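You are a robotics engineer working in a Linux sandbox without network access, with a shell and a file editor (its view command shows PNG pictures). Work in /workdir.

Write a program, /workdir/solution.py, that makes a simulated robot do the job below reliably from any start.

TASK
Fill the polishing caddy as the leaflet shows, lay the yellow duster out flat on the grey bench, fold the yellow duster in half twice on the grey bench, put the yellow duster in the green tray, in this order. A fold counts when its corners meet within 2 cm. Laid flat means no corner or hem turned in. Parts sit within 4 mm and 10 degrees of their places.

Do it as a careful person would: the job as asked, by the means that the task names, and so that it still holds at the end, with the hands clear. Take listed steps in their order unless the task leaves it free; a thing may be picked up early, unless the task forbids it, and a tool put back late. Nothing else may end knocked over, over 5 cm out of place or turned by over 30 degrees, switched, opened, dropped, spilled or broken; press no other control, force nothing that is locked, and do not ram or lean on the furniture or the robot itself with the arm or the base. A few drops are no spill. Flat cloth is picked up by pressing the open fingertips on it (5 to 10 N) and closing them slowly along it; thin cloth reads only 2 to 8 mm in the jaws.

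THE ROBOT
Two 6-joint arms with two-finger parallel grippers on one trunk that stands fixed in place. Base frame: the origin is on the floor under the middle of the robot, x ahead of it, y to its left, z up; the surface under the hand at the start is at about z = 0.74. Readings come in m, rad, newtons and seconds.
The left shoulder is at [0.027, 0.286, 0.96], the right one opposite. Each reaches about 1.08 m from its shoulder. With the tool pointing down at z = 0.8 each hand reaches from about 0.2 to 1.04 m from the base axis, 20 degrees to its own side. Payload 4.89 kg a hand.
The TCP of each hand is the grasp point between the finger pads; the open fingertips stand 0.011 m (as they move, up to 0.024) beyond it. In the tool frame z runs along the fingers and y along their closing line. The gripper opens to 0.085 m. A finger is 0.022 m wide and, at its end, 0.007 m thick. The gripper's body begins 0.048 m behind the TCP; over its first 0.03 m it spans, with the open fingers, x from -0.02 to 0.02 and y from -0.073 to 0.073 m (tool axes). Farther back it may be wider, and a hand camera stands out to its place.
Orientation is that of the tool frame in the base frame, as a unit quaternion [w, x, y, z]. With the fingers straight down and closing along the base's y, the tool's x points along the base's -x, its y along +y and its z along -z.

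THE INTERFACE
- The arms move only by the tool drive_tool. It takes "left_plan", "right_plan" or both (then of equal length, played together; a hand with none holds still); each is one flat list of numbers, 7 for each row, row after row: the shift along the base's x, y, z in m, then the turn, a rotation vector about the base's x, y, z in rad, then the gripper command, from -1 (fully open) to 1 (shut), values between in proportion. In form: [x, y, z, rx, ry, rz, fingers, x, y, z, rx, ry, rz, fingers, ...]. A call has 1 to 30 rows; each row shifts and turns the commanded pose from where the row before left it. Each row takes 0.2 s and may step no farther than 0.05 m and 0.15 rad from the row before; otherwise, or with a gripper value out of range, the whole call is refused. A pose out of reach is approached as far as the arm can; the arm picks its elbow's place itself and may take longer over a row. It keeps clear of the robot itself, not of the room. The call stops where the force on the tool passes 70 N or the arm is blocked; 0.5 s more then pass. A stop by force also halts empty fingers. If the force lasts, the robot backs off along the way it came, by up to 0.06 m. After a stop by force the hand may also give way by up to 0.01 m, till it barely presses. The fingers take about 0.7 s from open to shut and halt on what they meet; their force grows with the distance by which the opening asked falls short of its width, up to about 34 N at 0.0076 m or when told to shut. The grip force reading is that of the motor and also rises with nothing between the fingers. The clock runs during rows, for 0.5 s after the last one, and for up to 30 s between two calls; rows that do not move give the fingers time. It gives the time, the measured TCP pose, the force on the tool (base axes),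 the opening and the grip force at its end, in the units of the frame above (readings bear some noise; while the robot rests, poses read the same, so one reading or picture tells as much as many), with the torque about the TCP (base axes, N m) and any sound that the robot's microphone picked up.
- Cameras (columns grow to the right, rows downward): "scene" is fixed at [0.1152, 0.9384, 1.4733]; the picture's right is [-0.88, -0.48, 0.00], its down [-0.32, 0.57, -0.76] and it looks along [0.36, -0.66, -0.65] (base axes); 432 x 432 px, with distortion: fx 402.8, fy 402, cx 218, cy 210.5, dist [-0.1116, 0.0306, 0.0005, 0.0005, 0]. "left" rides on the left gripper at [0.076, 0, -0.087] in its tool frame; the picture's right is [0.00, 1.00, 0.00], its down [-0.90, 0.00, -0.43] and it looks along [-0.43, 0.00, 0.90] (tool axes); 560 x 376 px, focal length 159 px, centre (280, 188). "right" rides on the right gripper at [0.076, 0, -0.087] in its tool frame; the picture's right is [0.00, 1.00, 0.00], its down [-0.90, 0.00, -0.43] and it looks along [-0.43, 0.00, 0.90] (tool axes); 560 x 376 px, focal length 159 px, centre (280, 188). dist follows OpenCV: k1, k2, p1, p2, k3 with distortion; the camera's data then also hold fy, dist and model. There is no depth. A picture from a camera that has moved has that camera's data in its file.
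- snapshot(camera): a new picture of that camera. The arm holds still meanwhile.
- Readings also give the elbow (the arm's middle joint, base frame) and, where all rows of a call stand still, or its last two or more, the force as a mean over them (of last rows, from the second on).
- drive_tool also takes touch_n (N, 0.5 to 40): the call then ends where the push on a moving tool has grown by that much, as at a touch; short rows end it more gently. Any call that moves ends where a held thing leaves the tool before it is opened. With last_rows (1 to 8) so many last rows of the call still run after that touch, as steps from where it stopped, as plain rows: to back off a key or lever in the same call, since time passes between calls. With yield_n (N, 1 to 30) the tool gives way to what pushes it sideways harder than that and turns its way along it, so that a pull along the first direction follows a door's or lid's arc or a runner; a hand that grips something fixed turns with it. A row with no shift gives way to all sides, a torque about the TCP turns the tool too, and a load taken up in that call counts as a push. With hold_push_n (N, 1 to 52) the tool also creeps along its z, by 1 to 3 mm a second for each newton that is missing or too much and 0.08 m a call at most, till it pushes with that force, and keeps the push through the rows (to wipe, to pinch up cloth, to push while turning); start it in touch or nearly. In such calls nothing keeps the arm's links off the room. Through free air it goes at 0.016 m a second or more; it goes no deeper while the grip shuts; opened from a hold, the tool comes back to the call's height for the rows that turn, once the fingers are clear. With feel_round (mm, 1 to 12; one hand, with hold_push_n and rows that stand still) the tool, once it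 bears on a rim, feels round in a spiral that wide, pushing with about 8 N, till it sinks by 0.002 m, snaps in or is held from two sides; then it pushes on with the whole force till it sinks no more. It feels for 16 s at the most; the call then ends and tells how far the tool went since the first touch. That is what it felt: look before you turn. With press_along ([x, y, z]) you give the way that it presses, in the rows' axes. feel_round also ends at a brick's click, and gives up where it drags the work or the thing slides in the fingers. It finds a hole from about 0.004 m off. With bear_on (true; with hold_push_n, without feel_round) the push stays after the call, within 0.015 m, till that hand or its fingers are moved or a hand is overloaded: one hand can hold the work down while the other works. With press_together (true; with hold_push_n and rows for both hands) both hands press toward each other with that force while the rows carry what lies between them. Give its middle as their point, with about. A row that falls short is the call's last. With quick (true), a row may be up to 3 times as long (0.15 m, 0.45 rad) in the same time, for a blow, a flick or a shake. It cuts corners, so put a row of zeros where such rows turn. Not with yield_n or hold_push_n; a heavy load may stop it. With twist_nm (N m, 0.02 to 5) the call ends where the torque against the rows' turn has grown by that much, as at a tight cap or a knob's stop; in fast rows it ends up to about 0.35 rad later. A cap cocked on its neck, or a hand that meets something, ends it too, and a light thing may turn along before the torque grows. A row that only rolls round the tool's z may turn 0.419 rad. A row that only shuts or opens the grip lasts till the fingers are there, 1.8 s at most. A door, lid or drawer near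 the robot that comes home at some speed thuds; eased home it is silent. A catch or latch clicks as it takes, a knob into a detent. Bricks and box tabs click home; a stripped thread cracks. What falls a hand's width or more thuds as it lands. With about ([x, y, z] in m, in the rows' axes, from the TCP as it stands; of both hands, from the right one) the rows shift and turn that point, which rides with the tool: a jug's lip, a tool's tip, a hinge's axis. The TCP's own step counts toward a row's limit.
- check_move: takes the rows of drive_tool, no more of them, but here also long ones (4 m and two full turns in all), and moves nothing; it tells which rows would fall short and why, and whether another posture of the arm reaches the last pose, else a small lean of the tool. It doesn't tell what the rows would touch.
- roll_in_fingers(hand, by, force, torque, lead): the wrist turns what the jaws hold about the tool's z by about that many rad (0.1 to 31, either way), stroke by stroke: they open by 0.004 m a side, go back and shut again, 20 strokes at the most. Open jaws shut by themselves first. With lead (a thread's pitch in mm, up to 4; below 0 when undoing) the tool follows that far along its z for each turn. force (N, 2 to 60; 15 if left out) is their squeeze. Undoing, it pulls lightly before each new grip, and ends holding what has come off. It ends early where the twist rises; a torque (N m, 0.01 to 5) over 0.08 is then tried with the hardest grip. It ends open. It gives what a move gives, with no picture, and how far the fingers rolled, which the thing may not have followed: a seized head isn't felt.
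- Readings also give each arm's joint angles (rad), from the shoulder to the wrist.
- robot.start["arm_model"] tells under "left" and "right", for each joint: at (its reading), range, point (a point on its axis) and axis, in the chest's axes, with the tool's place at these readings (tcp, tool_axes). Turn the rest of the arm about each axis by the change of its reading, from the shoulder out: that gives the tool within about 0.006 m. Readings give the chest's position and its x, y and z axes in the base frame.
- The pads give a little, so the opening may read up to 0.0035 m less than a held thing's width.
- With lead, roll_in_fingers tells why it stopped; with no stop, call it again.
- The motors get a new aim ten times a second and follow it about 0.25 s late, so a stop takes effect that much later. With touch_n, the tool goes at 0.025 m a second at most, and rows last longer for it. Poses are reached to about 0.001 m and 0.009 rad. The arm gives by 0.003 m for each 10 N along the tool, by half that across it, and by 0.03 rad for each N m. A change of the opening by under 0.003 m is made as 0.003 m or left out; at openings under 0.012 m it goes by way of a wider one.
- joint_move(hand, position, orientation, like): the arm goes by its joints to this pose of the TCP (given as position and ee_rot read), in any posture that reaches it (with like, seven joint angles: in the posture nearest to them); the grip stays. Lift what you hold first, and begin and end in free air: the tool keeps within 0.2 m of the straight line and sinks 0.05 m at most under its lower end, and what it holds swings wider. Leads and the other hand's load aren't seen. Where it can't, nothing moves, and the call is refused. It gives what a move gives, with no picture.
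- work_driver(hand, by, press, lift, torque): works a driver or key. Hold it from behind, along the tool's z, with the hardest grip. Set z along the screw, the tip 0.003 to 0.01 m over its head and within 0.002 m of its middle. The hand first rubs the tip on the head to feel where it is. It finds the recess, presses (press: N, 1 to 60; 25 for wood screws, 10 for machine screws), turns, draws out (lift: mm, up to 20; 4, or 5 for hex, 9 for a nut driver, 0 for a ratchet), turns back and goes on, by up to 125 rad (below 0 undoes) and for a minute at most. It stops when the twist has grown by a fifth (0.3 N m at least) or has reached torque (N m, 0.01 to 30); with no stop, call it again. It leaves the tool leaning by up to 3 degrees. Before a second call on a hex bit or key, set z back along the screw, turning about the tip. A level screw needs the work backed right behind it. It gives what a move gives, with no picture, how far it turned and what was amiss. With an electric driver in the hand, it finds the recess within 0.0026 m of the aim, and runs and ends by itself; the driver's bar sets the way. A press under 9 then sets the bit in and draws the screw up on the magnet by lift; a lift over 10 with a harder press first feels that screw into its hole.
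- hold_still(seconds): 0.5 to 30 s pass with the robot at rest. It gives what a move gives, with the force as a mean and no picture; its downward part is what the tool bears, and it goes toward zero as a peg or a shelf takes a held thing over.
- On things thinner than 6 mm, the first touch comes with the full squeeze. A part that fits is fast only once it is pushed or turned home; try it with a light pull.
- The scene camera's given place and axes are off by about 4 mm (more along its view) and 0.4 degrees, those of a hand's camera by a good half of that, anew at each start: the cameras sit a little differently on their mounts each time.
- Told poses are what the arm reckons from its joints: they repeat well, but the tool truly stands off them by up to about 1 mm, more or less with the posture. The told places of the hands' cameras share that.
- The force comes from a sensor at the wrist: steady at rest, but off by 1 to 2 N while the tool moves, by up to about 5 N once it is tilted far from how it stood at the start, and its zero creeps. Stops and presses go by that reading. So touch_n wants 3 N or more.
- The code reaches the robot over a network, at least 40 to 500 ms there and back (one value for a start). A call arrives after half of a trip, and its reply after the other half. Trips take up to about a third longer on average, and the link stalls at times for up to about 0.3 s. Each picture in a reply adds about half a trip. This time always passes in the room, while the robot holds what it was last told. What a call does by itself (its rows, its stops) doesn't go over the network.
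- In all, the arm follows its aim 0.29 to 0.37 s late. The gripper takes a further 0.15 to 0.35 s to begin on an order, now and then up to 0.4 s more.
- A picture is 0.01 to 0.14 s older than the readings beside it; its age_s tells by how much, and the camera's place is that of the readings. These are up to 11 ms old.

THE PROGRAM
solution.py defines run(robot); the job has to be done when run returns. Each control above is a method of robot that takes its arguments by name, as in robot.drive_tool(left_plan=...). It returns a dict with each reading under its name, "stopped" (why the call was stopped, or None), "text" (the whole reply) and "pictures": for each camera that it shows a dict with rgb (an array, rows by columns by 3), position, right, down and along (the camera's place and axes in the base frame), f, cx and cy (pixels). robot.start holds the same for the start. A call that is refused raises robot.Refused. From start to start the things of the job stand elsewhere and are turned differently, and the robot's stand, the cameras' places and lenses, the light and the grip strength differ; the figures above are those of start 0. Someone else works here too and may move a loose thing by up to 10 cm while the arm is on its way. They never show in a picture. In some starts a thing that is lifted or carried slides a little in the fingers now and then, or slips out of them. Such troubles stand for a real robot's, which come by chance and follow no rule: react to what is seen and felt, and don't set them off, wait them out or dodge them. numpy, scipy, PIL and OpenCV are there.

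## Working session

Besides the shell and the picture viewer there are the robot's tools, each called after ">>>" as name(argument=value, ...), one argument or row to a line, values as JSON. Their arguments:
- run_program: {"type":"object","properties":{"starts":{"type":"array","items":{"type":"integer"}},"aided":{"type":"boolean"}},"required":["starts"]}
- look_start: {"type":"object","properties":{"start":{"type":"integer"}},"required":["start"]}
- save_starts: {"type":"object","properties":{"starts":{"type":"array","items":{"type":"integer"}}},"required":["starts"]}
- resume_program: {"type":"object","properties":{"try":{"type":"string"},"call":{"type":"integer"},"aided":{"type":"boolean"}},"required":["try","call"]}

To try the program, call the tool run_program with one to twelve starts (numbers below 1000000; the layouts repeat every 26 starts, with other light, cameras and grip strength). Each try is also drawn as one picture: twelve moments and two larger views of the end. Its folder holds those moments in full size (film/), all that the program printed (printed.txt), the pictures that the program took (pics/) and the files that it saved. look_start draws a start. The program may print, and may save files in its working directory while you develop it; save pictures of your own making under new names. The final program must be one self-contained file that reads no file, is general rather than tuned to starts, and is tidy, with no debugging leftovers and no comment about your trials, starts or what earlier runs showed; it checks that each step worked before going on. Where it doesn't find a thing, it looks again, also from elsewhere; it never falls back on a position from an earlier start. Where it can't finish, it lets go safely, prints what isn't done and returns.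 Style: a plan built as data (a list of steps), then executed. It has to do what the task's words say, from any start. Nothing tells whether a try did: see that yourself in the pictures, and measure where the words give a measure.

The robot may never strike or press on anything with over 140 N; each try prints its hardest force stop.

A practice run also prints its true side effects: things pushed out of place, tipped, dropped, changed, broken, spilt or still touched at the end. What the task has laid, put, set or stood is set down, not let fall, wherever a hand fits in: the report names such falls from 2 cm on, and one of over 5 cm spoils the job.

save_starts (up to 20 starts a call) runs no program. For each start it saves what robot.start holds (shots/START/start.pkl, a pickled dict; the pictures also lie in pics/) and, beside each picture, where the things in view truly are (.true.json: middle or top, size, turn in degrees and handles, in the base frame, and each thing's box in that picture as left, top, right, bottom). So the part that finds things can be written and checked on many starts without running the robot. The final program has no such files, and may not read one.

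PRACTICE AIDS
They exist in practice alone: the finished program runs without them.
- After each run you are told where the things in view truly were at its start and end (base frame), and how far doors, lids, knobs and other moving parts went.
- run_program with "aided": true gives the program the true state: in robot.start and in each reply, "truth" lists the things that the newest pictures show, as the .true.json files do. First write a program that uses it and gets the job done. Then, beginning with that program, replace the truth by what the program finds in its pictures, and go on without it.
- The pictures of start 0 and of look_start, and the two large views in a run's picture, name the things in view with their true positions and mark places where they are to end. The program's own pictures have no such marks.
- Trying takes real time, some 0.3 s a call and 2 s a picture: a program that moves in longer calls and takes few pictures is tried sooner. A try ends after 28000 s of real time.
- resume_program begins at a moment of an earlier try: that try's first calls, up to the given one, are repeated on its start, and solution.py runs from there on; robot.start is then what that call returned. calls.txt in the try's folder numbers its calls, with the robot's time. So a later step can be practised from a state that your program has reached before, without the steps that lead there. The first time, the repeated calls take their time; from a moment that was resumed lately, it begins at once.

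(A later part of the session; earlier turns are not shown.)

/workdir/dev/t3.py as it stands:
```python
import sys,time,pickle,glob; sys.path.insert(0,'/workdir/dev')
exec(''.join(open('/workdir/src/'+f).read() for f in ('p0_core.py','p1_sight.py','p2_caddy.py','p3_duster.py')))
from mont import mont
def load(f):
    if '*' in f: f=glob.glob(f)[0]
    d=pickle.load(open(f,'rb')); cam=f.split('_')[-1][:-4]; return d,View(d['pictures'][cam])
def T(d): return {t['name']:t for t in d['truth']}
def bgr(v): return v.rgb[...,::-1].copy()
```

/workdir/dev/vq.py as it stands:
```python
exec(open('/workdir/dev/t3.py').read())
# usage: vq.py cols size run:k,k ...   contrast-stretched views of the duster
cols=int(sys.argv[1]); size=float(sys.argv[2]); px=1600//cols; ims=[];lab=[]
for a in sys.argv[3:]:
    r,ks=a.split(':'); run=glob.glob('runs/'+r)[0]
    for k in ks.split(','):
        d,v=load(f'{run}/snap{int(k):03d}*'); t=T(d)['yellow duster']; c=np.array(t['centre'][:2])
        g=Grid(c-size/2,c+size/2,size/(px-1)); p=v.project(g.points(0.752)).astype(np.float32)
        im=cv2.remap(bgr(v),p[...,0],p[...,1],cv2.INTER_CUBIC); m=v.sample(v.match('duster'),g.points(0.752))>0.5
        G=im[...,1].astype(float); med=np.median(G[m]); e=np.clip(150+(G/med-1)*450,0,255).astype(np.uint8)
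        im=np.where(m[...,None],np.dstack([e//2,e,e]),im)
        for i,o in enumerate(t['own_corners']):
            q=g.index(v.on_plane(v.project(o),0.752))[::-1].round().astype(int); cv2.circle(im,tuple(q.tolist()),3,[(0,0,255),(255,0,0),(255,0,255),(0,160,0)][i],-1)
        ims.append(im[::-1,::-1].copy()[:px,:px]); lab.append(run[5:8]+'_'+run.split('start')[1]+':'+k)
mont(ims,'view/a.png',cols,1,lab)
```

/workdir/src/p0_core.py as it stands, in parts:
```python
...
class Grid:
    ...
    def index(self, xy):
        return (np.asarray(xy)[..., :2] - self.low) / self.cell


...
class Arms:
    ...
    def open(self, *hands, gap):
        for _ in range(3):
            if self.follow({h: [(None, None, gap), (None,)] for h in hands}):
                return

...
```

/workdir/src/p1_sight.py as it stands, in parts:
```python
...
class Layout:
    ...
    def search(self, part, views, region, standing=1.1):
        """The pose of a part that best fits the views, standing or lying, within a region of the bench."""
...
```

>>> run_program(
  starts=[27,28,29,30,31,33,34,36,38,40,42,44],
  aided=true,
)

```text
start 27: the program ran to its end; ended at 1213 s after 635 calls; force stops 0; side effects: none; picture: runs/078_start27/film.png
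truly, at the start (base frame, m): green wax tin middle [0.544, -0.029, 0.767], turned 176.0 degrees; steel wool roll middle [0.498, -0.155, 0.773], turned 41.0 degrees; red touch-up pot middle [0.495, -0.223, 0.769], turned 45.0 degrees; cream touch-up pot middle [0.56, -0.245, 0.769], turned 127.0 degrees; blue polish bottle middle [0.61, -0.05, 0.797], turned -90.0 degrees; orange oil bottle middle [0.581, -0.167, 0.795], turned -157.0 degrees; round dusting brush middle [0.61, -0.21, 0.801], turned -90.0 degrees; yellow duster middle [0.641, 0.199, 0.758], its own corners [[0.705, 0.241, 0.741], [0.737, 0.153, 0.741], [0.605, 0.224, 0.758], [0.604, 0.304, 0.741]], 26% lying open; duster tray top [0.616, 0.511, 0.744], turned -101.0 degrees; caddy board middle [0.655, -0.13, 0.751], turned -90.0 degrees; polishing caddy middle [0.74, -0.13, 0.761], turned -90.0 degrees
truly, at the end (base frame, m): green wax tin middle [0.718, -0.05, 0.773], turned 147.0 degrees; steel wool roll middle [0.716, -0.117, 0.779], turned 19.0 degrees; red touch-up pot middle [0.716, -0.172, 0.775], turned 45.0 degrees; cream touch-up pot middle [0.716, -0.22, 0.775], turned 134.0 degrees; blue polish bottle middle [0.778, -0.076, 0.803], turned -179.0 degrees; orange oil bottle middle [0.779, -0.142, 0.801], turned -130.0 degrees; round dusting brush middle [0.778, -0.199, 0.807], turned -91.0 degrees; yellow duster middle [0.557, 0.168, 0.749], its own corners [[0.623, 0.038, 0.747], [0.517, 0.095, 0.748], [0.518, 0.311, 0.743], [0.65, 0.249, 0.741]], 54% lying open; grey bench top [0.845, 0.2, 0.74], turned -90.0 degrees; duster tray top [0.594, 0.55, 0.744], turned -90.0 degrees; caddy board middle [0.656, -0.13, 0.751], turned -90.0 degrees; caddy leaflet middle [0.89, 0.311, 0.873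], turned -93.0 degrees; polishing caddy middle [0.741, -0.131, 0.761], turned -90.0 degrees
polish bottle: stopped in row 2 (right hand): the held thing left the tool; the commanded pose is now the measured one; trying again
caddy t 432 real 827
smooth_corners t 666 [312, 313, 316, 317]
fold_once t 698 [2, 4]
fold_again FAILED t 728 70
fold the duster a second time: the second fold is not even
smooth_corners t 956 [313, 314, 315, 318]
fold_once t 989 [2, 3]
fold_again FAILED t 1018 57
fold the duster a second time: the second fold is not even
CAP dev cap
end t 1213 real 4302

start 28: the program ran to its end; ended at 1154 s after 570 calls; force stops 0; side effects: duster tray was pushed out of place; duster is still touched; picture: runs/078_start28/film.png
truly, at the start (base frame, m): green wax tin middle [0.556, 0.123, 0.764], turned 70.0 degrees; steel wool roll middle [0.441, 0.028, 0.773], turned 34.0 degrees; red touch-up pot middle [0.591, 0.05, 0.769], turned -7.0 degrees; cream touch-up pot middle [0.455, -0.215, 0.756], turned 175.0 degrees; blue polish bottle middle [0.55, -0.034, 0.797], turned 145.0 degrees; orange oil bottle middle [0.487, 0.096, 0.795], turned -92.0 degrees; round dusting brush middle [0.56, -0.11, 0.801], turned -90.0 degrees; yellow duster middle [0.63, 0.276, 0.762], its own corners [[0.69, 0.296, 0.741], [0.714, 0.211, 0.746], [0.639, 0.305, 0.793], [0.623, 0.344, 0.741]], 20% lying open; grey bench top [0.795, 0.3, 0.74], turned -90.0 degrees; duster tray top [0.583, 0.593, 0.744], turned -104.0 degrees; green tray middle [0.583, 0.593, 0.751], turned -104.0 degrees; polishing caddy middle [0.69, -0.03, 0.761], turned -90.0 degrees; caddy board middle [0.605, -0.03, 0.751], turned -90.0 degrees
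truly, at the end (base frame, m): green wax tin middle [0.663, 0.051, 0.773], turned 97.0 degrees; steel wool roll middle [0.665, -0.017, 0.779], turned 32.0 degrees; red touch-up pot middle [0.664, -0.071, 0.775], turned 45.0 degrees; cream touch-up pot middle [0.664, -0.119, 0.775], turned -52.0 degrees; blue polish bottle middle [0.727, 0.025, 0.803], turned 153.0 degrees; orange oil bottle middle [0.726, -0.042, 0.801], turned -71.0 degrees; round dusting brush middle [0.727, -0.098, 0.807], turned -90.0 degrees; yellow duster middle [0.539, 0.185, 1.077], its own corners [[0.488, 0.201, 1.152], [0.567, 0.223, 1.079], [0.489, 0.16, 0.908], [0.559, 0.142, 0.938]], 11% lying open; grey bench top [0.795, 0.3, 0.74], turned -90.0 degrees; duster tray top [0.544, 0.648, 0.744], turned -90.0 degrees; caddy board middle [0.605, -0.03, 0.751], turned -90.0 degrees; polishing caddy middle [0.69, -0.03, 0.761], turned -90.0 degrees
polish bottle: stopped in row 2 (right hand): the held thing left the tool; the commanded pose is now the measured one; trying again
polish bottle: stopped in row 2 (right hand): the held thing left the tool; the commanded pose is now the measured one; trying again
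caddy t 448 real 817
lay the duster flat: the duster slipped out of the fingers
lay the duster flat: the other hand is in the way
lay the duster flat: the other hand is in the way
CAP dev cap
end t 1154 real 4309

start 29: the program ran to its end; ended at 1498 s after 792 calls; force stops 0; side effects: duster tray was pushed out of place; duster is still touched; picture: runs/078_start29/film.png
truly, at the start (base frame, m): green wax tin middle [0.444, -0.25, 0.767], turned -169.0 degrees; steel wool roll middle [0.576, 0.061, 0.761], turned 3.0 degrees; red touch-up pot middle [0.461, -0.063, 0.769], turned -92.0 degrees; cream touch-up pot middle [0.549, -0.262, 0.769], turned -126.0 degrees; blue polish bottle middle [0.543, -0.068, 0.797], turned -35.0 degrees; orange oil bottle middle [0.524, -0.164, 0.795], turned -107.0 degrees; round dusting brush middle [0.56, -0.21, 0.801], turned -90.0 degrees; yellow duster middle [0.573, 0.225, 0.762], its own corners [[0.638, 0.226, 0.741], [0.653, 0.144, 0.741], [0.524, 0.271, 0.761], [0.57, 0.318, 0.741]], 21% lying open; grey bench top [0.795, 0.2, 0.74], turned -90.0 degrees; duster tray top [0.61, 0.525, 0.744], turned -77.0 degrees; polishing caddy middle [0.69, -0.13, 0.761], turned -90.0 degrees; caddy board middle [0.605, -0.13, 0.751], turned -90.0 degrees; caddy leaflet middle [0.945, 0.168, 0.873], turned -94.0 degrees
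truly, at the end (base frame, m): green wax tin middle [0.666, -0.05, 0.773], turned -169.0 degrees; steel wool roll middle [0.732, 0.029, 0.761], turned -94.0 degrees; red touch-up pot middle [0.666, -0.171, 0.775], turned -130.0 degrees; cream touch-up pot middle [0.666, -0.219, 0.775], turned -126.0 degrees; blue polish bottle middle [0.728, -0.075, 0.803], turned -35.0 degrees; orange oil bottle middle [0.728, -0.141, 0.801], turned -107.0 degrees; round dusting brush middle [0.728, -0.198, 0.807], turned -101.0 degrees; yellow duster middle [0.482, 0.21, 0.747], its own corners [[0.458, 0.016, 0.746], [0.561, 0.219, 0.749], [0.404, 0.381, 0.771], [0.618, 0.232, 0.741]], 41% lying open; grey bench top [0.795, 0.2, 0.74], turned -90.0 degrees; duster tray top [0.544, 0.55, 0.744], turned -90.0 degrees; caddy board middle [0.605, -0.13, 0.751], turned -90.0 degrees; polishing caddy middle [0.69, -0.13, 0.761], turned -90.0 degrees; green tray middle [0.544, 0.55, 0.751], turned -90.0 degrees; caddy leaflet middle [0.945, 0.168, 0.873], turned -94.0 degrees
steel wool: the right hand fell short of its aim; trying again
steel wool: the fingers did not close on it; trying again
steel wool: there is no room to move it; trying again
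steel wool: there is no room to move it; trying again
steel wool: there is no room to move it; trying again
steel wool: there is no room to move it; trying again
steel wool: there is no room to move it; trying again
steel wool: there is no room to move it; trying again
steel wool: there is no room to move it; trying again
steel wool: there is no room to move it; trying again
steel wool: there is no room to move it; trying again
steel wool: there is no room to move it; trying again
put the steel wool in the caddy: the steel wool is not in its pocket
steel wool: there is no room to move it; trying again
steel wool: there is no room to move it; trying again
steel wool: there is no room to move it; trying again
steel wool: there is no room to move it; trying again
steel wool: there is no room to move it; trying again
steel wool: there is no room to move it; trying again
steel wool: there is no room to move it; trying again
steel wool: there is no room to move it; trying again
steel wool: there is no room to move it; trying again
steel wool: there is no room to move it; trying again
steel wool: there is no room to move it; trying again
steel wool: there is no room to move it; trying again
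check the caddy: the steel wool is not in its pocket
smooth_corners t 1170 [307, 315, 317, 318]
fold_once t 1201 [5, 9]
fold_again FAILED t 1233 68
fold the duster a second time: the second fold is not even
CAP dev cap
end t 1498 real 4366

start 30: the program ran to its end; ended at 1139 s after 734 calls; force stops 0; side effects: duster tray was pushed out of place; picture: runs/078_start30/film.png
truly, at the start (base frame, m): green wax tin middle [0.611, -0.143, 0.767], turned 6.0 degrees; steel wool roll middle [0.503, -0.134, 0.773], turned -166.0 degrees; red touch-up pot middle [0.598, -0.258, 0.769], turned 28.0 degrees; cream touch-up pot middle [0.617, -0.049, 0.769], turned -131.0 degrees; blue polish bottle middle [0.592, 0.084, 0.759], turned 177.0 degrees; orange oil bottle middle [0.542, -0.219, 0.795], turned -95.0 degrees; round dusting brush middle [0.61, -0.21, 0.801], turned -90.0 degrees; yellow duster middle [0.686, 0.21, 0.764], its own corners [[0.732, 0.26, 0.741], [0.779, 0.182, 0.741], [0.656, 0.239, 0.795], [0.644, 0.314, 0.741]], 20% lying open; grey bench top [0.845, 0.2, 0.74], turned -90.0 degrees; duster tray top [0.658, 0.437, 0.744], turned -92.0 degrees; caddy board middle [0.655, -0.13, 0.751], turned -90.0 degrees; polishing caddy middle [0.74, -0.13, 0.761], turned -90.0 degrees
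truly, at the end (base frame, m): green wax tin middle [0.716, -0.049, 0.773], turned 6.0 degrees; steel wool roll middle [0.715, -0.117, 0.779], turned -167.0 degrees; red touch-up pot middle [0.715, -0.171, 0.775], turned 28.0 degrees; cream touch-up pot middle [0.715, -0.218, 0.775], turned -131.0 degrees; blue polish bottle middle [0.778, -0.075, 0.803], turned 81.0 degrees; orange oil bottle middle [0.778, -0.142, 0.801], turned -72.0 degrees; round dusting brush middle [0.777, -0.198, 0.807], turned -90.0 degrees; yellow duster middle [0.506, 0.198, 0.719], its own corners [[0.43, 0.343, 0.617], [0.615, 0.345, 0.741], [0.651, 0.052, 0.741], [0.442, 0.047, 0.653]], 66% lying open; grey bench top [0.845, 0.2, 0.74], turned -90.0 degrees; duster tray top [0.594, 0.55, 0.744], turned -90.0 degrees; caddy board middle [0.655, -0.13, 0.751], turned -90.0 degrees; polishing caddy middle [0.74, -0.13, 0.761], turned -90.0 degrees; caddy leaflet middle [1.022, 0.157, 0.873], turned -89.0 degrees
caddy t 358 real 871
smooth_corners t 642 [312, 314, 315, 315]
fold_once t 679 [3, 11]
fold_again FAILED t 699 [2, 24]
fold the duster a second time: the first fold has not held
CAP dev cap
end t 1139 real 4301

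start 31: the program ran to its end; ended at 1170 s after 546 calls; force stops 0; side effects: duster tray was pushed out of place; duster is still touched; picture: runs/078_start31/film.png
truly, at the start (base frame, m): green wax tin middle [0.477, -0.035, 0.767], turned -90.0 degrees; steel wool roll middle [0.444, -0.116, 0.773], turned -113.0 degrees; red touch-up pot middle [0.538, -0.088, 0.769], turned 163.0 degrees; cream touch-up pot middle [0.406, -0.255, 0.756], turned 90.0 degrees; blue polish bottle middle [0.552, 0.008, 0.797], turned -25.0 degrees; orange oil bottle middle [0.535, -0.146, 0.795], turned 163.0 degrees; round dusting brush middle [0.56, -0.21, 0.801], turned -90.0 degrees; yellow duster middle [0.655, 0.231, 0.762], its own corners [[0.731, 0.273, 0.748], [0.727, 0.164, 0.741], [0.647, 0.268, 0.791], [0.64, 0.346, 0.743]], 19% lying open; grey bench top [0.795, 0.2, 0.74], turned -90.0 degrees; duster tray top [0.623, 0.469, 0.744], turned -66.0 degrees; caddy board middle [0.605, -0.13, 0.751], turned -90.0 degrees; polishing caddy middle [0.69, -0.13, 0.761], turned -90.0 degrees
truly, at the end (base frame, m): green wax tin middle [0.667, -0.051, 0.773], turned -82.0 degrees; steel wool roll middle [0.667, -0.119, 0.779], turned -114.0 degrees; red touch-up pot middle [0.666, -0.174, 0.775], turned 163.0 degrees; cream touch-up pot middle [0.666, -0.221, 0.775], turned -109.0 degrees; blue polish bottle middle [0.729, -0.077, 0.803], turned -25.0 degrees; orange oil bottle middle [0.729, -0.143, 0.801], turned -174.0 degrees; round dusting brush middle [0.728, -0.199, 0.807], turned -76.0 degrees; yellow duster middle [0.495, 0.2, 0.749], its own corners [[0.545, 0.245, 0.741], [0.42, 0.287, 0.754], [0.627, 0.144, 0.743],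 [0.47, 0.026, 0.741]], 41% lying open; grey bench top [0.795, 0.2, 0.74], turned -90.0 degrees; duster tray top [0.545, 0.551, 0.744], turned -90.0 degrees; caddy board middle [0.605, -0.13, 0.751], turned -90.0 degrees; polishing caddy middle [0.691, -0.132, 0.761], turned -90.0 degrees; caddy leaflet middle [0.955, 0.098, 0.873], turned -74.0 degrees; green tray middle [0.545, 0.551, 0.751], turned -90.0 degrees
caddy t 441 real 821
smooth_corners t 971 [310, 313, 317, 317]
fold_once t 1006 [5, 8]
fold_again FAILED t 1040 152
fold the duster a second time: the second fold is not even
CAP dev cap
end t 1169 real 4325

start 33: the program ran to its end; ended at 1174 s after 577 calls; force stops 0; side effects: duster tray was pushed out of place; duster is still touched; picture: runs/078_start33/film.png
truly, at the start (base frame, m): green wax tin middle [0.477, -0.035, 0.767], turned -90.0 degrees; steel wool roll middle [0.441, -0.164, 0.773], turned -25.0 degrees; red touch-up pot middle [0.505, -0.184, 0.769], turned 127.0 degrees; cream touch-up pot middle [0.509, -0.244, 0.769], turned -94.0 degrees; blue polish bottle middle [0.54, -0.031, 0.797], turned 6.0 degrees; orange oil bottle middle [0.596, -0.126, 0.795], turned -176.0 degrees; round dusting brush middle [0.56, -0.21, 0.801], turned -90.0 degrees; yellow duster middle [0.657, 0.194, 0.764], its own corners [[0.693, 0.245, 0.741], [0.755, 0.183, 0.741], [0.636, 0.222, 0.801], [0.613, 0.283, 0.741]], 19% lying open; grey bench top [0.795, 0.2, 0.74], turned -90.0 degrees; duster tray top [0.664, 0.533, 0.744], turned -73.0 degrees; caddy board middle [0.605, -0.13, 0.751], turned -90.0 degrees; polishing caddy middle [0.69, -0.13, 0.761], turned -90.0 degrees; caddy leaflet middle [0.922, 0.084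, 0.873], turned -88.0 degrees
truly, at the end (base frame, m): green wax tin middle [0.663, -0.049, 0.773], turned -42.0 degrees; steel wool roll middle [0.664, -0.118, 0.779], turned -77.0 degrees; red touch-up pot middle [0.664, -0.173, 0.775], turned 105.0 degrees; cream touch-up pot middle [0.664, -0.219, 0.775], turned -79.0 degrees; blue polish bottle middle [0.727, -0.075, 0.803], turned 6.0 degrees; orange oil bottle middle [0.726, -0.141, 0.801], turned -116.0 degrees; round dusting brush middle [0.727, -0.198, 0.807], turned -90.0 degrees; yellow duster middle [0.447, 0.167, 0.753], its own corners [[0.431, 0.272, 0.741], [0.494, 0.202, 0.741], [0.457, 0.012, 0.749], [0.457, 0.032, 0.753]], 24% lying open; grey bench top [0.795, 0.2, 0.74], turned -90.0 degrees; duster tray top [0.544, 0.549, 0.744], turned -90.0 degrees; caddy board middle [0.605, -0.13, 0.751], turned -90.0 degrees; green tray middle [0.544, 0.549, 0.751], turned -90.0 degrees; polishing caddy middle [0.69, -0.13, 0.761], turned -90.0 degrees
caddy t 304 real 549
lay the duster flat: the duster slipped out of the fingers
smooth_corners t 966 [311, 312, 316, 317]
fold_once t 998 [5, 11]
fold_again t 1029 48
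check_tray FAILED t 1060 61
put_in_tray FAILED t 1060 61
put the duster in the tray: the duster has not stayed folded
CAP dev cap
end t 1174 real 4362

start 34: the program ran to its end; ended at 1166 s after 600 calls; force stops 0; side effects: duster is still touched; picture: runs/078_start34/film.png
truly, at the start (base frame, m): green wax tin middle [0.561, 0.056, 0.767], turned 87.0 degrees; steel wool roll middle [0.551, -0.071, 0.773], turned -58.0 degrees; red touch-up pot middle [0.527, -0.132, 0.769], turned -90.0 degrees; cream touch-up pot middle [0.527, -0.194, 0.769], turned -90.0 degrees; blue polish bottle middle [0.539, -0.288, 0.759], turned 178.0 degrees; orange oil bottle middle [0.642, 0.029, 0.795], turned 127.0 degrees; round dusting brush middle [0.61, -0.16, 0.801], turned -90.0 degrees; yellow duster middle [0.686, 0.301, 0.762], its own corners [[0.732, 0.334, 0.741], [0.777, 0.275, 0.742], [0.67, 0.329, 0.798], [0.616, 0.374, 0.746]], 19% lying open; grey bench top [0.845, 0.25, 0.74], turned -90.0 degrees; duster tray top [0.633, 0.598, 0.744], turned -95.0 degrees; caddy leaflet middle [0.932, 0.304, 0.873], turned -106.0 degrees; caddy board middle [0.655, -0.08, 0.751], turned -90.0 degrees; polishing caddy middle [0.74, -0.08, 0.761], turned -90.0 degrees; green tray middle [0.633, 0.598, 0.751], turned -95.0 degrees
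truly, at the end (base frame, m): green wax tin middle [0.716, -0.001, 0.773], turned 80.0 degrees; steel wool roll middle [0.716, -0.067, 0.779], turned -58.0 degrees; red touch-up pot middle [0.718, -0.124, 0.775], turned -88.0 degrees; cream touch-up pot middle [0.718, -0.171, 0.775], turned -82.0 degrees; blue polish bottle middle [0.778, -0.027, 0.803], turned -135.0 degrees; orange oil bottle middle [0.779, -0.093, 0.801], turned 150.0 degrees; round dusting brush middle [0.78, -0.149, 0.807], turned -90.0 degrees; yellow duster middle [0.544, 0.226, 0.745], its own corners [[0.608, 0.061, 0.741], [0.682, 0.355, 0.741], [0.501, 0.392, 0.741], [0.503, 0.123, 0.742]], 59% lying open; grey bench top [0.845, 0.25, 0.74], turned -90.0 degrees; duster tray top [0.596, 0.599, 0.744], turned -90.0 degrees; caddy board middle [0.655, -0.08, 0.751], turned -90.0 degrees; green tray middle [0.596, 0.599, 0.751], turned -90.0 degrees; polishing caddy middle [0.742, -0.081, 0.761], turned -89.0 degrees; caddy leaflet middle [0.932, 0.304, 0.873], turned -106.0 degrees
red pot: the fingers did not close on it; trying again
polish bottle: stopped in row 13 (right hand): the held thing left the tool; the commanded pose is now the measured one; trying again
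caddy t 425 real 796
smooth_corners t 660 [310, 316, 318, 319]
fold_once t 692 [4, 5]
fold_again FAILED t 743 106
fold the duster a second time: the second fold is not even
CAP dev cap
end t 1166 real 4392

start 36: the program ran to its end; ended at 1360 s after 603 calls; force stops 0; side effects: duster tray was pushed out of place; duster is still touched; picture: runs/078_start36/film.png
truly, at the start (base frame, m): green wax tin middle [0.482, 0.089, 0.765], turned 102.0 degrees; steel wool roll middle [0.552, -0.037, 0.773], turned -155.0 degrees; red touch-up pot middle [0.642, -0.16, 0.769], turned 169.0 degrees; cream touch-up pot middle [0.553, -0.145, 0.769], turned -126.0 degrees; blue polish bottle middle [0.61, 0.05, 0.797], turned -90.0 degrees; orange oil bottle middle [0.637, -0.008, 0.795], turned 125.0 degrees; round dusting brush middle [0.61, -0.11, 0.801], turned -90.0 degrees; yellow duster middle [0.667, 0.32, 0.763], its own corners [[0.718, 0.352, 0.741], [0.752, 0.27, 0.741], [0.701, 0.326, 0.791], [0.64, 0.415, 0.757]], 20% lying open; grey bench top [0.845, 0.3, 0.74], turned -90.0 degrees; duster tray top [0.64, 0.504, 0.744], turned -85.0 degrees; caddy board middle [0.655, -0.03, 0.751], turned -90.0 degrees; polishing caddy middle [0.74, -0.03, 0.761], turned -90.0 degrees; green tray middle [0.64, 0.504, 0.751], turned -85.0 degrees; caddy leaflet middle [0.937, 0.364, 0.873], turned -105.0 degrees
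truly, at the end (base frame, m): green wax tin middle [0.715, 0.05, 0.773], turned 100.0 degrees; steel wool roll middle [0.715, -0.017, 0.779], turned -132.0 degrees; red touch-up pot middle [0.715, -0.072, 0.775], turned 169.0 degrees; cream touch-up pot middle [0.716, -0.119, 0.775], turned -118.0 degrees; blue polish bottle middle [0.778, 0.025, 0.803], turned -90.0 degrees; orange oil bottle middle [0.777, -0.042, 0.801], turned 147.0 degrees; round dusting brush middle [0.778, -0.099, 0.807], turned -90.0 degrees; yellow duster middle [0.587, 0.201, 0.747], its own corners [[0.658, 0.143, 0.741], [0.66, 0.148, 0.75], [0.64, 0.103, 0.753], [0.635, 0.184, 0.752]], 27% lying open; grey bench top [0.845, 0.3, 0.74], turned -90.0 degrees; duster tray top [0.594, 0.648, 0.744], turned -90.0 degrees; caddy board middle [0.655, -0.03, 0.751], turned -90.0 degrees; polishing caddy middle [0.74, -0.03, 0.761], turned -90.0 degrees; caddy leaflet middle [0.937, 0.364, 0.873], turned -105.0 degrees
caddy t 392 real 675
smooth_corners t 835 [310, 310, 313, 314]
fold_once t 875 [4, 14]
fold_again FAILED t 912 100
fold the duster a second time: the second fold is not even
smooth_corners t 1239 [312, 313, 314, 314]
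fold_once t 1277 [9, 27]
fold_again FAILED t 1314 85
fold the duster a second time: the second fold is not even
CAP dev cap
end t 1360 real 4365

start 38: the program ran to its end; ended at 1072 s after 1007 calls; force stops 0; side effects: duster tray was pushed out of place; duster is still touched; picture: runs/078_start38/film.png
truly, at the start (base frame, m): green wax tin middle [0.479, -0.219, 0.764], turned -45.0 degrees; steel wool roll middle [0.493, -0.14, 0.773], turned 93.0 degrees; red touch-up pot middle [0.628, -0.083, 0.769], turned -101.0 degrees; cream touch-up pot middle [0.605, -0.21, 0.769], turned -45.0 degrees; blue polish bottle middle [0.581, 0.126, 0.759], turned 1.0 degrees; orange oil bottle middle [0.505, 0.02, 0.795], turned -39.0 degrees; round dusting brush middle [0.61, -0.16, 0.801], turned -90.0 degrees; yellow duster middle [0.584, 0.294, 0.76], its own corners [[0.642, 0.326, 0.741], [0.679, 0.244, 0.741], [0.577, 0.319, 0.798], [0.56, 0.386, 0.741]], 20% lying open; grey bench top [0.845, 0.25, 0.74], turned -90.0 degrees; duster tray top [0.611, 0.548, 0.744], turned -89.0 degrees; caddy board middle [0.655, -0.08, 0.751], turned -90.0 degrees; polishing caddy middle [0.74, -0.08, 0.761], turned -90.0 degrees
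truly, at the end (base frame, m): green wax tin middle [0.714, 0.0, 0.773], turned -52.0 degrees; steel wool roll middle [0.714, -0.068, 0.779], turned 93.0 degrees; red touch-up pot middle [0.714, -0.122, 0.775], turned -101.0 degrees; cream touch-up pot middle [0.714, -0.169, 0.775], turned -45.0 degrees; blue polish bottle middle [0.777, -0.025, 0.803], turned 9.0 degrees; orange oil bottle middle [0.776, -0.093, 0.801], turned -17.0 degrees; round dusting brush middle [0.777, -0.148, 0.807], turned -91.0 degrees; yellow duster middle [0.526, 0.239, 0.746], its own corners [[0.565, 0.334, 0.744], [0.523, 0.188, 0.751], [0.601, 0.207, 0.744], [0.66, 0.353, 0.741]], 47% lying open; grey bench top [0.845, 0.25, 0.74], turned -90.0 degrees; duster tray top [0.594, 0.6, 0.744], turned -90.0 degrees; caddy board middle [0.655, -0.08, 0.751], turned -90.0 degrees; green tray middle [0.594, 0.6, 0.751], turned -90.0 degrees; polishing caddy middle [0.74, -0.08, 0.761], turned -90.0 degrees
caddy t 576 real 1712
lay the duster flat: the duster slipped out of the fingers
CAP dev cap
end t 1072 real 4377

start 40: the program ran to its end; ended at 1190 s after 588 calls; force stops 0; side effects: duster tray was pushed out of place; duster is still touched; picture: runs/078_start40/film.png
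truly, at the start (base frame, m): green wax tin middle [0.48, -0.006, 0.767], turned 71.0 degrees; steel wool roll middle [0.445, -0.118, 0.773], turned 72.0 degrees; red touch-up pot middle [0.469, -0.267, 0.769], turned 5.0 degrees; cream touch-up pot middle [0.536, -0.262, 0.769], turned -144.0 degrees; blue polish bottle middle [0.562, -0.025, 0.797], turned -93.0 degrees; orange oil bottle middle [0.512, -0.108, 0.795], turned 11.0 degrees; round dusting brush middle [0.56, -0.21, 0.801], turned -90.0 degrees; yellow duster middle [0.603, 0.186, 0.762], its own corners [[0.676, 0.233, 0.741], [0.69, 0.131, 0.745], [0.612, 0.205, 0.802], [0.593, 0.277, 0.741]], 20% lying open; grey bench top [0.795, 0.2, 0.74], turned -90.0 degrees; duster tray top [0.571, 0.42, 0.744], turned -95.0 degrees; caddy board middle [0.605, -0.13, 0.751], turned -90.0 degrees; polishing caddy middle [0.69, -0.13, 0.761], turned -90.0 degrees; green tray middle [0.571, 0.42, 0.751], turned -95.0 degrees; caddy leaflet middle [0.925, 0.226, 0.873], turned -79.0 degrees
truly, at the end (base frame, m): green wax tin middle [0.668, -0.048, 0.773], turned 48.0 degrees; steel wool roll middle [0.667, -0.118, 0.779], turned 99.0 degrees; red touch-up pot middle [0.667, -0.172, 0.775], turned 5.0 degrees; cream touch-up pot middle [0.666, -0.219, 0.775], turned -115.0 degrees; blue polish bottle middle [0.729, -0.075, 0.803], turned -94.0 degrees; orange oil bottle middle [0.729, -0.142, 0.801], turned 32.0 degrees; round dusting brush middle [0.728, -0.198, 0.807], turned -89.0 degrees; yellow duster middle [0.508, 0.194, 0.745], its own corners [[0.615, 0.349, 0.744], [0.605, 0.052, 0.743], [0.497, 0.046, 0.746], [0.489, 0.343, 0.743]], 64% lying open; grey bench top [0.795, 0.2, 0.74], turned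 -90.0 degrees; duster tray top [0.544, 0.548, 0.744], turned -90.0 degrees; caddy board middle [0.605, -0.13, 0.751], turned -90.0 degrees; polishing caddy middle [0.691, -0.13, 0.761], turned -90.0 degrees; green tray middle [0.544, 0.548, 0.751], turned -90.0 degrees; caddy leaflet middle [0.925, 0.226, 0.873], turned -79.0 degrees
caddy t 325 real 600
smooth_corners t 736 [308, 313, 314, 314]
fold_once t 772 [4, 5]
fold_again FAILED t 802 50
fold the duster a second time: the second fold is not even
CAP dev cap
end t 1190 real 4317

start 42: the program ran to its end; ended at 1133 s after 544 calls; force stops 0; side effects: duster tray was pushed out of place; duster is still touched; picture: runs/078_start42/film.png
truly, at the start (base frame, m): green wax tin middle [0.471, 0.091, 0.767], turned -177.0 degrees; steel wool roll middle [0.497, -0.016, 0.773], turned -36.0 degrees; red touch-up pot middle [0.459, -0.133, 0.769], turned -87.0 degrees; cream touch-up pot middle [0.509, -0.163, 0.769], turned 168.0 degrees; blue polish bottle middle [0.569, 0.072, 0.797], turned 171.0 degrees; orange oil bottle middle [0.559, -0.051, 0.795], turned -52.0 degrees; round dusting brush middle [0.56, -0.11, 0.801], turned -90.0 degrees; yellow duster middle [0.649, 0.302, 0.761], its own corners [[0.713, 0.331, 0.741], [0.734, 0.245, 0.747], [0.611, 0.335, 0.788], [0.653, 0.406, 0.741]], 19% lying open; grey bench top [0.795, 0.3, 0.74], turned -90.0 degrees; duster tray top [0.607, 0.524, 0.744], turned -92.0 degrees; caddy leaflet middle [0.896, 0.388, 0.873], turned -103.0 degrees; green tray middle [0.607, 0.524, 0.751], turned -92.0 degrees; caddy board middle [0.605, -0.03, 0.751], turned -90.0 degrees; polishing caddy middle [0.69, -0.03, 0.761], turned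 -90.0 degrees
truly, at the end (base frame, m): green wax tin middle [0.664, 0.051, 0.773], turned -177.0 degrees; steel wool roll middle [0.664, -0.018, 0.779], turned -44.0 degrees; red touch-up pot middle [0.664, -0.072, 0.775], turned -87.0 degrees; cream touch-up pot middle [0.665, -0.119, 0.775], turned -111.0 degrees; blue polish bottle middle [0.727, 0.025, 0.803], turned 171.0 degrees; orange oil bottle middle [0.727, -0.042, 0.801], turned -24.0 degrees; round dusting brush middle [0.727, -0.098, 0.807], turned -90.0 degrees; yellow duster middle [0.448, 0.333, 0.751], its own corners [[0.512, 0.408, 0.741], [0.5, 0.319, 0.741], [0.474, 0.143, 0.747], [0.5, 0.341, 0.741]], 30% lying open; grey bench top [0.795, 0.3, 0.74], turned -90.0 degrees; duster tray top [0.544, 0.65, 0.744], turned -90.0 degrees; caddy board middle [0.605, -0.03, 0.751], turned -90.0 degrees; green tray middle [0.544, 0.65, 0.751], turned -90.0 degrees; polishing caddy middle [0.69, -0.03, 0.761], turned -90.0 degrees; caddy leaflet middle [0.896, 0.388, 0.873], turned -103.0 degrees
caddy t 300 real 526
lay the duster flat: the duster does not lie flat
CAP dev cap
end t 1133 real 4315

start 44: the program ran to its end; ended at 1168 s after 620 calls; force stops 0; side effects: duster tray was pushed out of place; picture: runs/078_start44/film.png
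truly, at the start (base frame, m): green wax tin middle [0.477, -0.035, 0.767], turned -90.0 degrees; steel wool roll middle [0.491, -0.166, 0.773], turned 174.0 degrees; red touch-up pot middle [0.578, -0.263, 0.769], turned 111.0 degrees; cream touch-up pot middle [0.452, -0.253, 0.769], turned -31.0 degrees; blue polish bottle middle [0.574, -0.077, 0.797], turned -126.0 degrees; orange oil bottle middle [0.495, -0.101, 0.795], turned 71.0 degrees; round dusting brush middle [0.56, -0.21, 0.801], turned -90.0 degrees; yellow duster middle [0.574, 0.238, 0.763], its own corners [[0.611, 0.283, 0.741], [0.676, 0.243, 0.741], [0.542, 0.253, 0.802], [0.534, 0.31, 0.752]], 18% lying open; grey bench top [0.795, 0.2, 0.74], turned -90.0 degrees; duster tray top [0.573, 0.428, 0.744], turned -87.0 degrees; caddy leaflet middle [0.939, 0.12, 0.873], turned -79.0 degrees; polishing caddy middle [0.69, -0.13, 0.761], turned -90.0 degrees; caddy board middle [0.605, -0.13, 0.751], turned -90.0 degrees; green tray middle [0.573, 0.428, 0.751], turned -87.0 degrees
truly, at the end (base frame, m): green wax tin middle [0.665, -0.05, 0.773], turned -104.0 degrees; steel wool roll middle [0.665, -0.117, 0.779], turned 167.0 degrees; red touch-up pot middle [0.665, -0.172, 0.775], turned 111.0 degrees; cream touch-up pot middle [0.665, -0.219, 0.775], turned -30.0 degrees; blue polish bottle middle [0.727, -0.075, 0.803], turned -127.0 degrees; orange oil bottle middle [0.727, -0.142, 0.801], turned 108.0 degrees; round dusting brush middle [0.728, -0.198, 0.807], turned -90.0 degrees; yellow duster middle [0.538, 0.112, 0.745], its own corners [[0.615, 0.048, 0.741], [0.604, 0.096, 0.762], [0.61, 0.069, 0.77], [0.617, 0.05, 0.743]], 24% lying open; grey bench top [0.795, 0.2, 0.74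], turned -90.0 degrees; duster tray top [0.545, 0.552, 0.744], turned -90.0 degrees; caddy board middle [0.605, -0.13, 0.751], turned -90.0 degrees; polishing caddy middle [0.69, -0.13, 0.761], turned -90.0 degrees; caddy leaflet middle [0.939, 0.12, 0.873], turned -79.0 degrees
caddy t 301 real 573
smooth_corners t 520 [311, 314, 316, 317]
fold_once t 556 [2, 4]
fold_again FAILED t 586 49
fold the duster a second time: the second fold is not even
smooth_corners t 825 [308, 313, 313, 314]
fold_once t 857 [4, 8]
fold_again FAILED t 887 50
fold the duster a second time: the second fold is not even
smooth_corners t 1109 [311, 314, 315, 316]
fold_once t 1141 [4, 7]
CAP dev cap
end t 1168 real 4310
```

```bash
cd /workdir; for s in 27 44; do echo == $s; awk '/> fold_again/{p=1} p{print} /!! fold_again/{if(p) exit}' runs/078_start$s/log.txt | cut -c1-330; done
```

```text
== 27
   > fold_again
   > outline
#387 t=699.1 real=1894 drive_tool {'left_plan': 1} left:p=[0.655, 0.1954, 1.0296] F=[0.0, 0.0, 0.0] gap=0.0847 gf=0.1
#388 t= real=1895 snapshot {'camera': 'left'}  snap111 open=0.53 top=0.747 own=[[0.659, 0.036, 0.741], [0.659, 0.352, 0.741], [0.66, 0.354, 0.742], [0.659, 0.039, 0.743]]
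   > outline_in
   < outline_in box [0.5821, 0.1961] -0.003 [0.1626, 0.3186] share 0.494 gaps [6, 5, 3, 6] hem False broad True
   < outline box [0.5821, 0.1961] -0.003 [0.1626, 0.3186] share 0.494 gaps [6, 5, 3, 6] hem False broad True
   > scoop
#389 t=701.6 real=1900 drive_tool {'left_plan': 8} left:p=[0.5855, 0.349, 0.7824] F=[0.0, -1.2, 1.1] gap=0.0448 gf=0.1
#390 t=703.1 real=1903 drive_tool {'left_plan': 1, 'touch_n': 3} left:p=[0.5849, 0.3485, 0.7704] F=[0.9, -0.7, 1.9] gap=0.0448 gf=0.0 STOP stopped in row 1 (left hand): the force on the tool changed by as much as was asked; the commanded pose now li
#391 t=704.3 real=1908 drive_tool {'left_plan': 2} left:p=[0.5844, 0.3252, 0.7705] F=[0.4, 0.3, 4.0] gap=0.0448 gf=0.4
#392 t=706.4 real=1927 drive_tool {'left_plan': 2} left:p=[0.5841, 0.3248, 0.7721] F=[0.2, -3.0, 6.6] gap=0.0032 gf=40.1
#393 t=708.5 real=1945 drive_tool {'left_plan': 7} left:p=[0.5839, 0.3252, 0.7836] F=[0.7, -0.9, 0.5] gap=0.0028 gf=40.1
   < scoop True 0.0028 0.0851
   > turn_end_over
#394 t=710.2 real=1960 drive_tool {'left_plan': 5} left:p=[0.5844, 0.2599, 0.8815] F=[0.2, -0.1, -0.9] gap=0.0028 gf=40.5
#395 t= real=1962 snapshot {'camera': 'left'}  snap112 open=0.4 top=0.865 own=[[0.659, 0.042, 0.741], [0.642, 0.299, 0.836], [0.638, 0.304, 0.855], [0.659, 0.045, 0.743]]
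#396 t=713.3 real=1989 drive_tool {'left_plan': 11} left:p=[0.5835, 0.044, 0.776] F=[1.7, 1.8, -0.8] gap=0.0028 gf=39.8
#397 t=714.9 real=1999 drive_tool {'left_plan': 2} left:p=[0.5836, 0.0443, 0.7759] F=[1.9, 1.9, -1.1] gap=0.0217 gf=0.1
#398 t=716.0 real=2005 drive_tool {'left_plan': 8} left:p=[0.5833, 0.0265, 0.7941] F=[1.3, 2.2, -1.7] gap=0.0217 gf=0.1
   < turn_end_over True
   > outline
#399 t=716.9 real=2008 drive_tool {'left_plan': 4} left:p=[0.5833, 0.0264, 0.794] F=[1.1, 2.1, -1.4] gap=0.0217 gf=0.1
#400 t=719.0 real=2012 drive_tool {'left_plan': 7} left:p=[0.6554, 0.1958, 1.0298] F=[0.2, 0.4, 0.0] gap=0.0851 gf=0.0
#401 t= real=2013 snapshot {'camera': 'left'}  snap113 open=0.24 top=0.776 own=[[0.66, 0.041, 0.741], [0.656, 0.089, 0.764], [0.652, 0.041, 0.776], [0.66, 0.043, 0.743]]
   > outline_in
   < outline_in box [0.5818, 0.107] 0.0 [0.163, 0.1538] share 0.225 gaps [3, 5, 10, 10] hem False broad False
   < outline box [0.5818, 0.107] 0.0 [0.163, 0.1538] share 0.225 gaps [3, 5, 10, 10] hem False broad False
   > pat
#402 t=721.4 real=2021 drive_tool {'left_plan': 7} left:p=[0.647, 0.046, 0.7967] F=[0.5, 0.6, 0.2] gap=0.0 gf=31.9
#403 t=723.6 real=2035 drive_tool {'left_plan': 1, 'touch_n': 4} left:p=[0.6479, 0.0457, 0.7677] F=[0.1, -0.1, 3.4] gap=0.0 gf=32.1 STOP stopped in row 1 (left hand): the force on the tool changed by as much as was asked; the commanded pose now li
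#404 t=724.9 real=2043 drive_tool {'left_plan': 3} left:p=[0.6475, 0.0459, 0.8792] F=[-0.1, 0.5, -0.1] gap=0.0 gf=32.4
   > outline
#405 t=726.0 real=2047 drive_tool {'left_plan': 2} left:p=[0.6474, 0.0458, 0.9504] F=[0.3, 0.4, -0.7] gap=0.0 gf=32.5
#406 t=728.4 real=2051 drive_tool {'left_plan': 4} left:p=[0.6561, 0.1945, 1.0297] F=[-0.5, -0.1, 0.0] gap=0.0851 gf=0.0
#407 t= real=2052 snapshot {'camera': 'left'}  snap114 open=0.28 top=0.774 own=[[0.66, 0.041, 0.741], [0.655, 0.087, 0.767], [0.653, 0.019, 0.752], [0.66, 0.043, 0.743]]
   > outline_in
   < outline_in box [0.582, 0.0957] -0.0 [0.1635, 0.1765] share 0.258 gaps [4, 5, 20, 15] hem False broad False
   < outline box [0.582, 0.0957] -0.0 [0.1635, 0.1765] share 0.258 gaps [4, 5, 20, 15] hem False broad False
   !! fold_again  the second fold is not even
== 44
   > fold_again
   > outline
#317 t=556.9 real=1493 drive_tool {'left_plan': 1} left:p=[0.6058, 0.1964, 1.03] F=[-0.2, -0.8, -0.2] gap=0.0852 gf=0.1
#318 t= real=1494 snapshot {'camera': 'left'}  snap091 open=0.53 top=0.75 own=[[0.61, 0.038, 0.741], [0.61, 0.353, 0.742], [0.612, 0.356, 0.743], [0.611, 0.04, 0.742]]
   > outline_in
   < outline_in box [0.5337, 0.197] -0.003 [0.1612, 0.3199] share 0.497 gaps [5, 4, 3, 6] hem False broad True
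   < outline box [0.5337, 0.197] -0.003 [0.1612, 0.3199] share 0.497 gaps [5, 4, 3, 6] hem False broad True
   > scoop
#319 t=559.5 real=1498 drive_tool {'left_plan': 8} left:p=[0.5358, 0.3506, 0.7818] F=[3.0, -0.7, 0.7] gap=0.0452 gf=0.0
#320 t=561.1 real=1499 drive_tool {'left_plan': 1, 'touch_n': 3} left:p=[0.5363, 0.3503, 0.7706] F=[2.3, -0.6, 2.3] gap=0.0452 gf=0.1 STOP stopped in row 1 (left hand): the force on the tool changed by as much as was asked; the commanded pose now li
#321 t=562.2 real=1504 drive_tool {'left_plan': 2} left:p=[0.5362, 0.3266, 0.7705] F=[1.5, 1.5, 3.7] gap=0.0456 gf=1.0
#322 t=564.2 real=1515 drive_tool {'left_plan': 2} left:p=[0.5361, 0.3265, 0.7703] F=[2.2, -0.8, 2.5] gap=0.0036 gf=38.6
#323 t=566.4 real=1531 drive_tool {'left_plan': 7} left:p=[0.536, 0.3263, 0.7841] F=[1.6, -0.6, 0.1] gap=0.0036 gf=38.5
   < scoop True 0.0036 0.0852
   > turn_end_over
#324 t=568.1 real=1547 drive_tool {'left_plan': 5} left:p=[0.536, 0.2608, 0.8812] F=[-0.3, -0.1, -0.9] gap=0.0036 gf=39.0
#325 t= real=1549 snapshot {'camera': 'left'}  snap092 open=0.4 top=0.867 own=[[0.61, 0.043, 0.741], [0.578, 0.302, 0.838], [0.581, 0.306, 0.843], [0.611, 0.045, 0.742]]
#326 t=571.3 real=1590 drive_tool {'left_plan': 11} left:p=[0.535, 0.0455, 0.7763] F=[-2.8, -0.3, -0.6] gap=0.0032 gf=38.4
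#327 t=573.0 real=1602 drive_tool {'left_plan': 2} left:p=[0.535, 0.0458, 0.7763] F=[-2.9, -0.5, -0.4] gap=0.0224 gf=0.0
#328 t=574.2 real=1609 drive_tool {'left_plan': 8} left:p=[0.5351, 0.0253, 0.7965] F=[-1.8, -1.3, -0.7] gap=0.0224 gf=0.1
   < turn_end_over True
   > outline
#329 t=575.2 real=1612 drive_tool {'left_plan': 4} left:p=[0.5354, 0.0256, 0.7976] F=[-2.5, -1.0, -0.8] gap=0.0224 gf=0.1
#330 t=577.4 real=1615 drive_tool {'left_plan': 7} left:p=[0.6056, 0.1963, 1.0305] F=[0.3, -0.2, -0.5] gap=0.0852 gf=0.0
#331 t= real=1616 snapshot {'camera': 'left'}  snap093 open=0.24 top=0.773 own=[[0.61, 0.043, 0.741], [0.597, 0.086, 0.764], [0.605, 0.063, 0.773], [0.611, 0.045, 0.742]]
   > outline_in
   < outline_in box [0.5331, 0.1133] 0.001 [0.1628, 0.1435] share 0.221 gaps [4, 3, 3, 12] hem False broad False
   < outline box [0.5331, 0.1133] 0.001 [0.1628, 0.1435] share 0.221 gaps [4, 3, 3, 12] hem False broad False
   > pat
#332 t=579.9 real=1622 drive_tool {'left_plan': 7} left:p=[0.5981, 0.0572, 0.796] F=[0.0, -0.8, 0.4] gap=0.0 gf=22.6
#333 t=582.0 real=1637 drive_tool {'left_plan': 1, 'touch_n': 4} left:p=[0.5989, 0.0582, 0.7699] F=[-0.6, -0.1, 2.9] gap=0.0 gf=22.7 STOP stopped in row 1 (left hand): the force on the tool changed by as much as was asked; the commanded pose now li
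#334 t=583.4 real=1646 drive_tool {'left_plan': 3} left:p=[0.5983, 0.0582, 0.8797] F=[0.8, -1.2, 0.1] gap=0.0 gf=22.8
   > outline
#335 t=584.6 real=1648 drive_tool {'left_plan': 2} left:p=[0.5983, 0.0582, 0.95] F=[0.1, -1.1, -0.5] gap=0.0 gf=23.3
#336 t=586.1 real=1651 drive_tool {'left_plan': 4} left:p=[0.6057, 0.1961, 1.0298] F=[0.2, -1.1, 0.1] gap=0.0852 gf=0.1
#337 t= real=1653 snapshot {'camera': 'left'}  snap094 open=0.24 top=0.768 own=[[0.61, 0.043, 0.741], [0.602, 0.089, 0.756], [0.61, 0.073, 0.76], [0.611, 0.045, 0.742]]
   > outline_in
   < outline_in box [0.5326, 0.1127] 0.0 [0.162, 0.143] share 0.221 gaps [3, 2, 4, 7] hem False broad False
   < outline box [0.5326, 0.1127] 0.0 [0.162, 0.143] share 0.221 gaps [3, 2, 4, 7] hem False broad False
   !! fold_again  the second fold is not even
```

```bash
cd /workdir; python - <<'EOF'
import glob,re
out=[]
for r in sorted(glob.glob('runs/078_*')):
    L=open(r+'/log.txt').read().split('\n'); s=r.split('start')[1]
    for i,l in enumerate(L):
        if '< turn_end_over True' in l:
            for m in L[i:]:
                k=re.search(r'snap(\d+) open',m)
                if k: out.append(f"078_start{s}:{int(k.group(1))}"); print(s,m[m.index('snap'):][24:]); break
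            for m in L[i::-1]:
                if '< scoop' in m: print('    ',m); break
open('/tmp/a.txt','w').write(' '.join(out))
EOF
python dev/vq.py 4 0.26 $(cat /tmp/a.txt)
```

```text
27 t'}  snap113 open=0.24 top=0.776 own=[[0.66, 0.041, 0.741], [0.656, 0.089, 0.764], [0.652, 0.041, 0.776], [0.66, 0.043, 0.743]]
        < scoop True 0.0028 0.0851
27 t'}  snap142 open=0.24 top=0.773 own=[[0.659, 0.04, 0.741], [0.649, 0.08, 0.772], [0.657, 0.054, 0.772], [0.661, 0.041, 0.742]]
        < scoop True 0.0053 0.0851
29 t'}  snap216 open=0.27 top=0.777 own=[[0.608, 0.09, 0.752], [0.6, 0.019, 0.751], [0.611, 0.045, 0.743], [0.608, 0.047, 0.741]]
        < scoop True 0.0036 0.0852
31 t'}  snap127 open=0.27 top=0.781 own=[[0.609, 0.043, 0.741], [0.521, 0.167, 0.752], [0.603, 0.073, 0.761], [0.61, 0.046, 0.745]]
        < scoop True 0.0125 0.0851
33 t'}  snap129 open=0.28 top=0.776 own=[[0.609, 0.034, 0.745], [0.606, 0.038, 0.743], [0.615, 0.076, 0.747], [0.57, 0.059, 0.745]]
        < scoop True 0.0019 0.0853
34 t'}  snap118 open=0.25 top=0.78 own=[[0.661, 0.103, 0.741], [0.581, 0.172, 0.747], [0.621, 0.091, 0.78], [0.663, 0.112, 0.742]]
        < scoop True 0.0035 0.085
36 t'}  snap108 open=0.24 top=0.782 own=[[0.653, 0.139, 0.741], [0.657, 0.143, 0.753], [0.64, 0.183, 0.782], [0.635, 0.205, 0.752]]
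        < scoop True 0.0036 0.0848
36 t'}  snap141 open=0.28 top=0.775 own=[[0.658, 0.143, 0.741], [0.661, 0.148, 0.746], [0.651, 0.103, 0.752], [0.632, 0.186, 0.748]]
        < scoop True 0.0032 0.0853
40 t'}  snap105 open=0.25 top=0.776 own=[[0.608, 0.038, 0.741], [0.61, 0.042, 0.741], [0.599, 0.038, 0.775], [0.596, 0.081, 0.767]]
        < scoop True 0.0024 0.0852
44 t'}  snap093 open=0.24 top=0.773 own=[[0.61, 0.043, 0.741], [0.597, 0.086, 0.764], [0.605, 0.063, 0.773], [0.611, 0.045, 0.742]]
        < scoop True 0.0036 0.0852
44 t'}  snap123 open=0.24 top=0.769 own=[[0.604, 0.043, 0.741], [0.6, 0.086, 0.765], [0.606, 0.064, 0.769], [0.609, 0.047, 0.743]]
        < scoop True 0.0032 0.0852
44 t'}  snap152 open=0.24 top=0.775 own=[[0.61, 0.04, 0.741], [0.6, 0.085, 0.765], [0.608, 0.06, 0.775], [0.611, 0.042, 0.744]]
        < scoop True 0.004 0.0852
```

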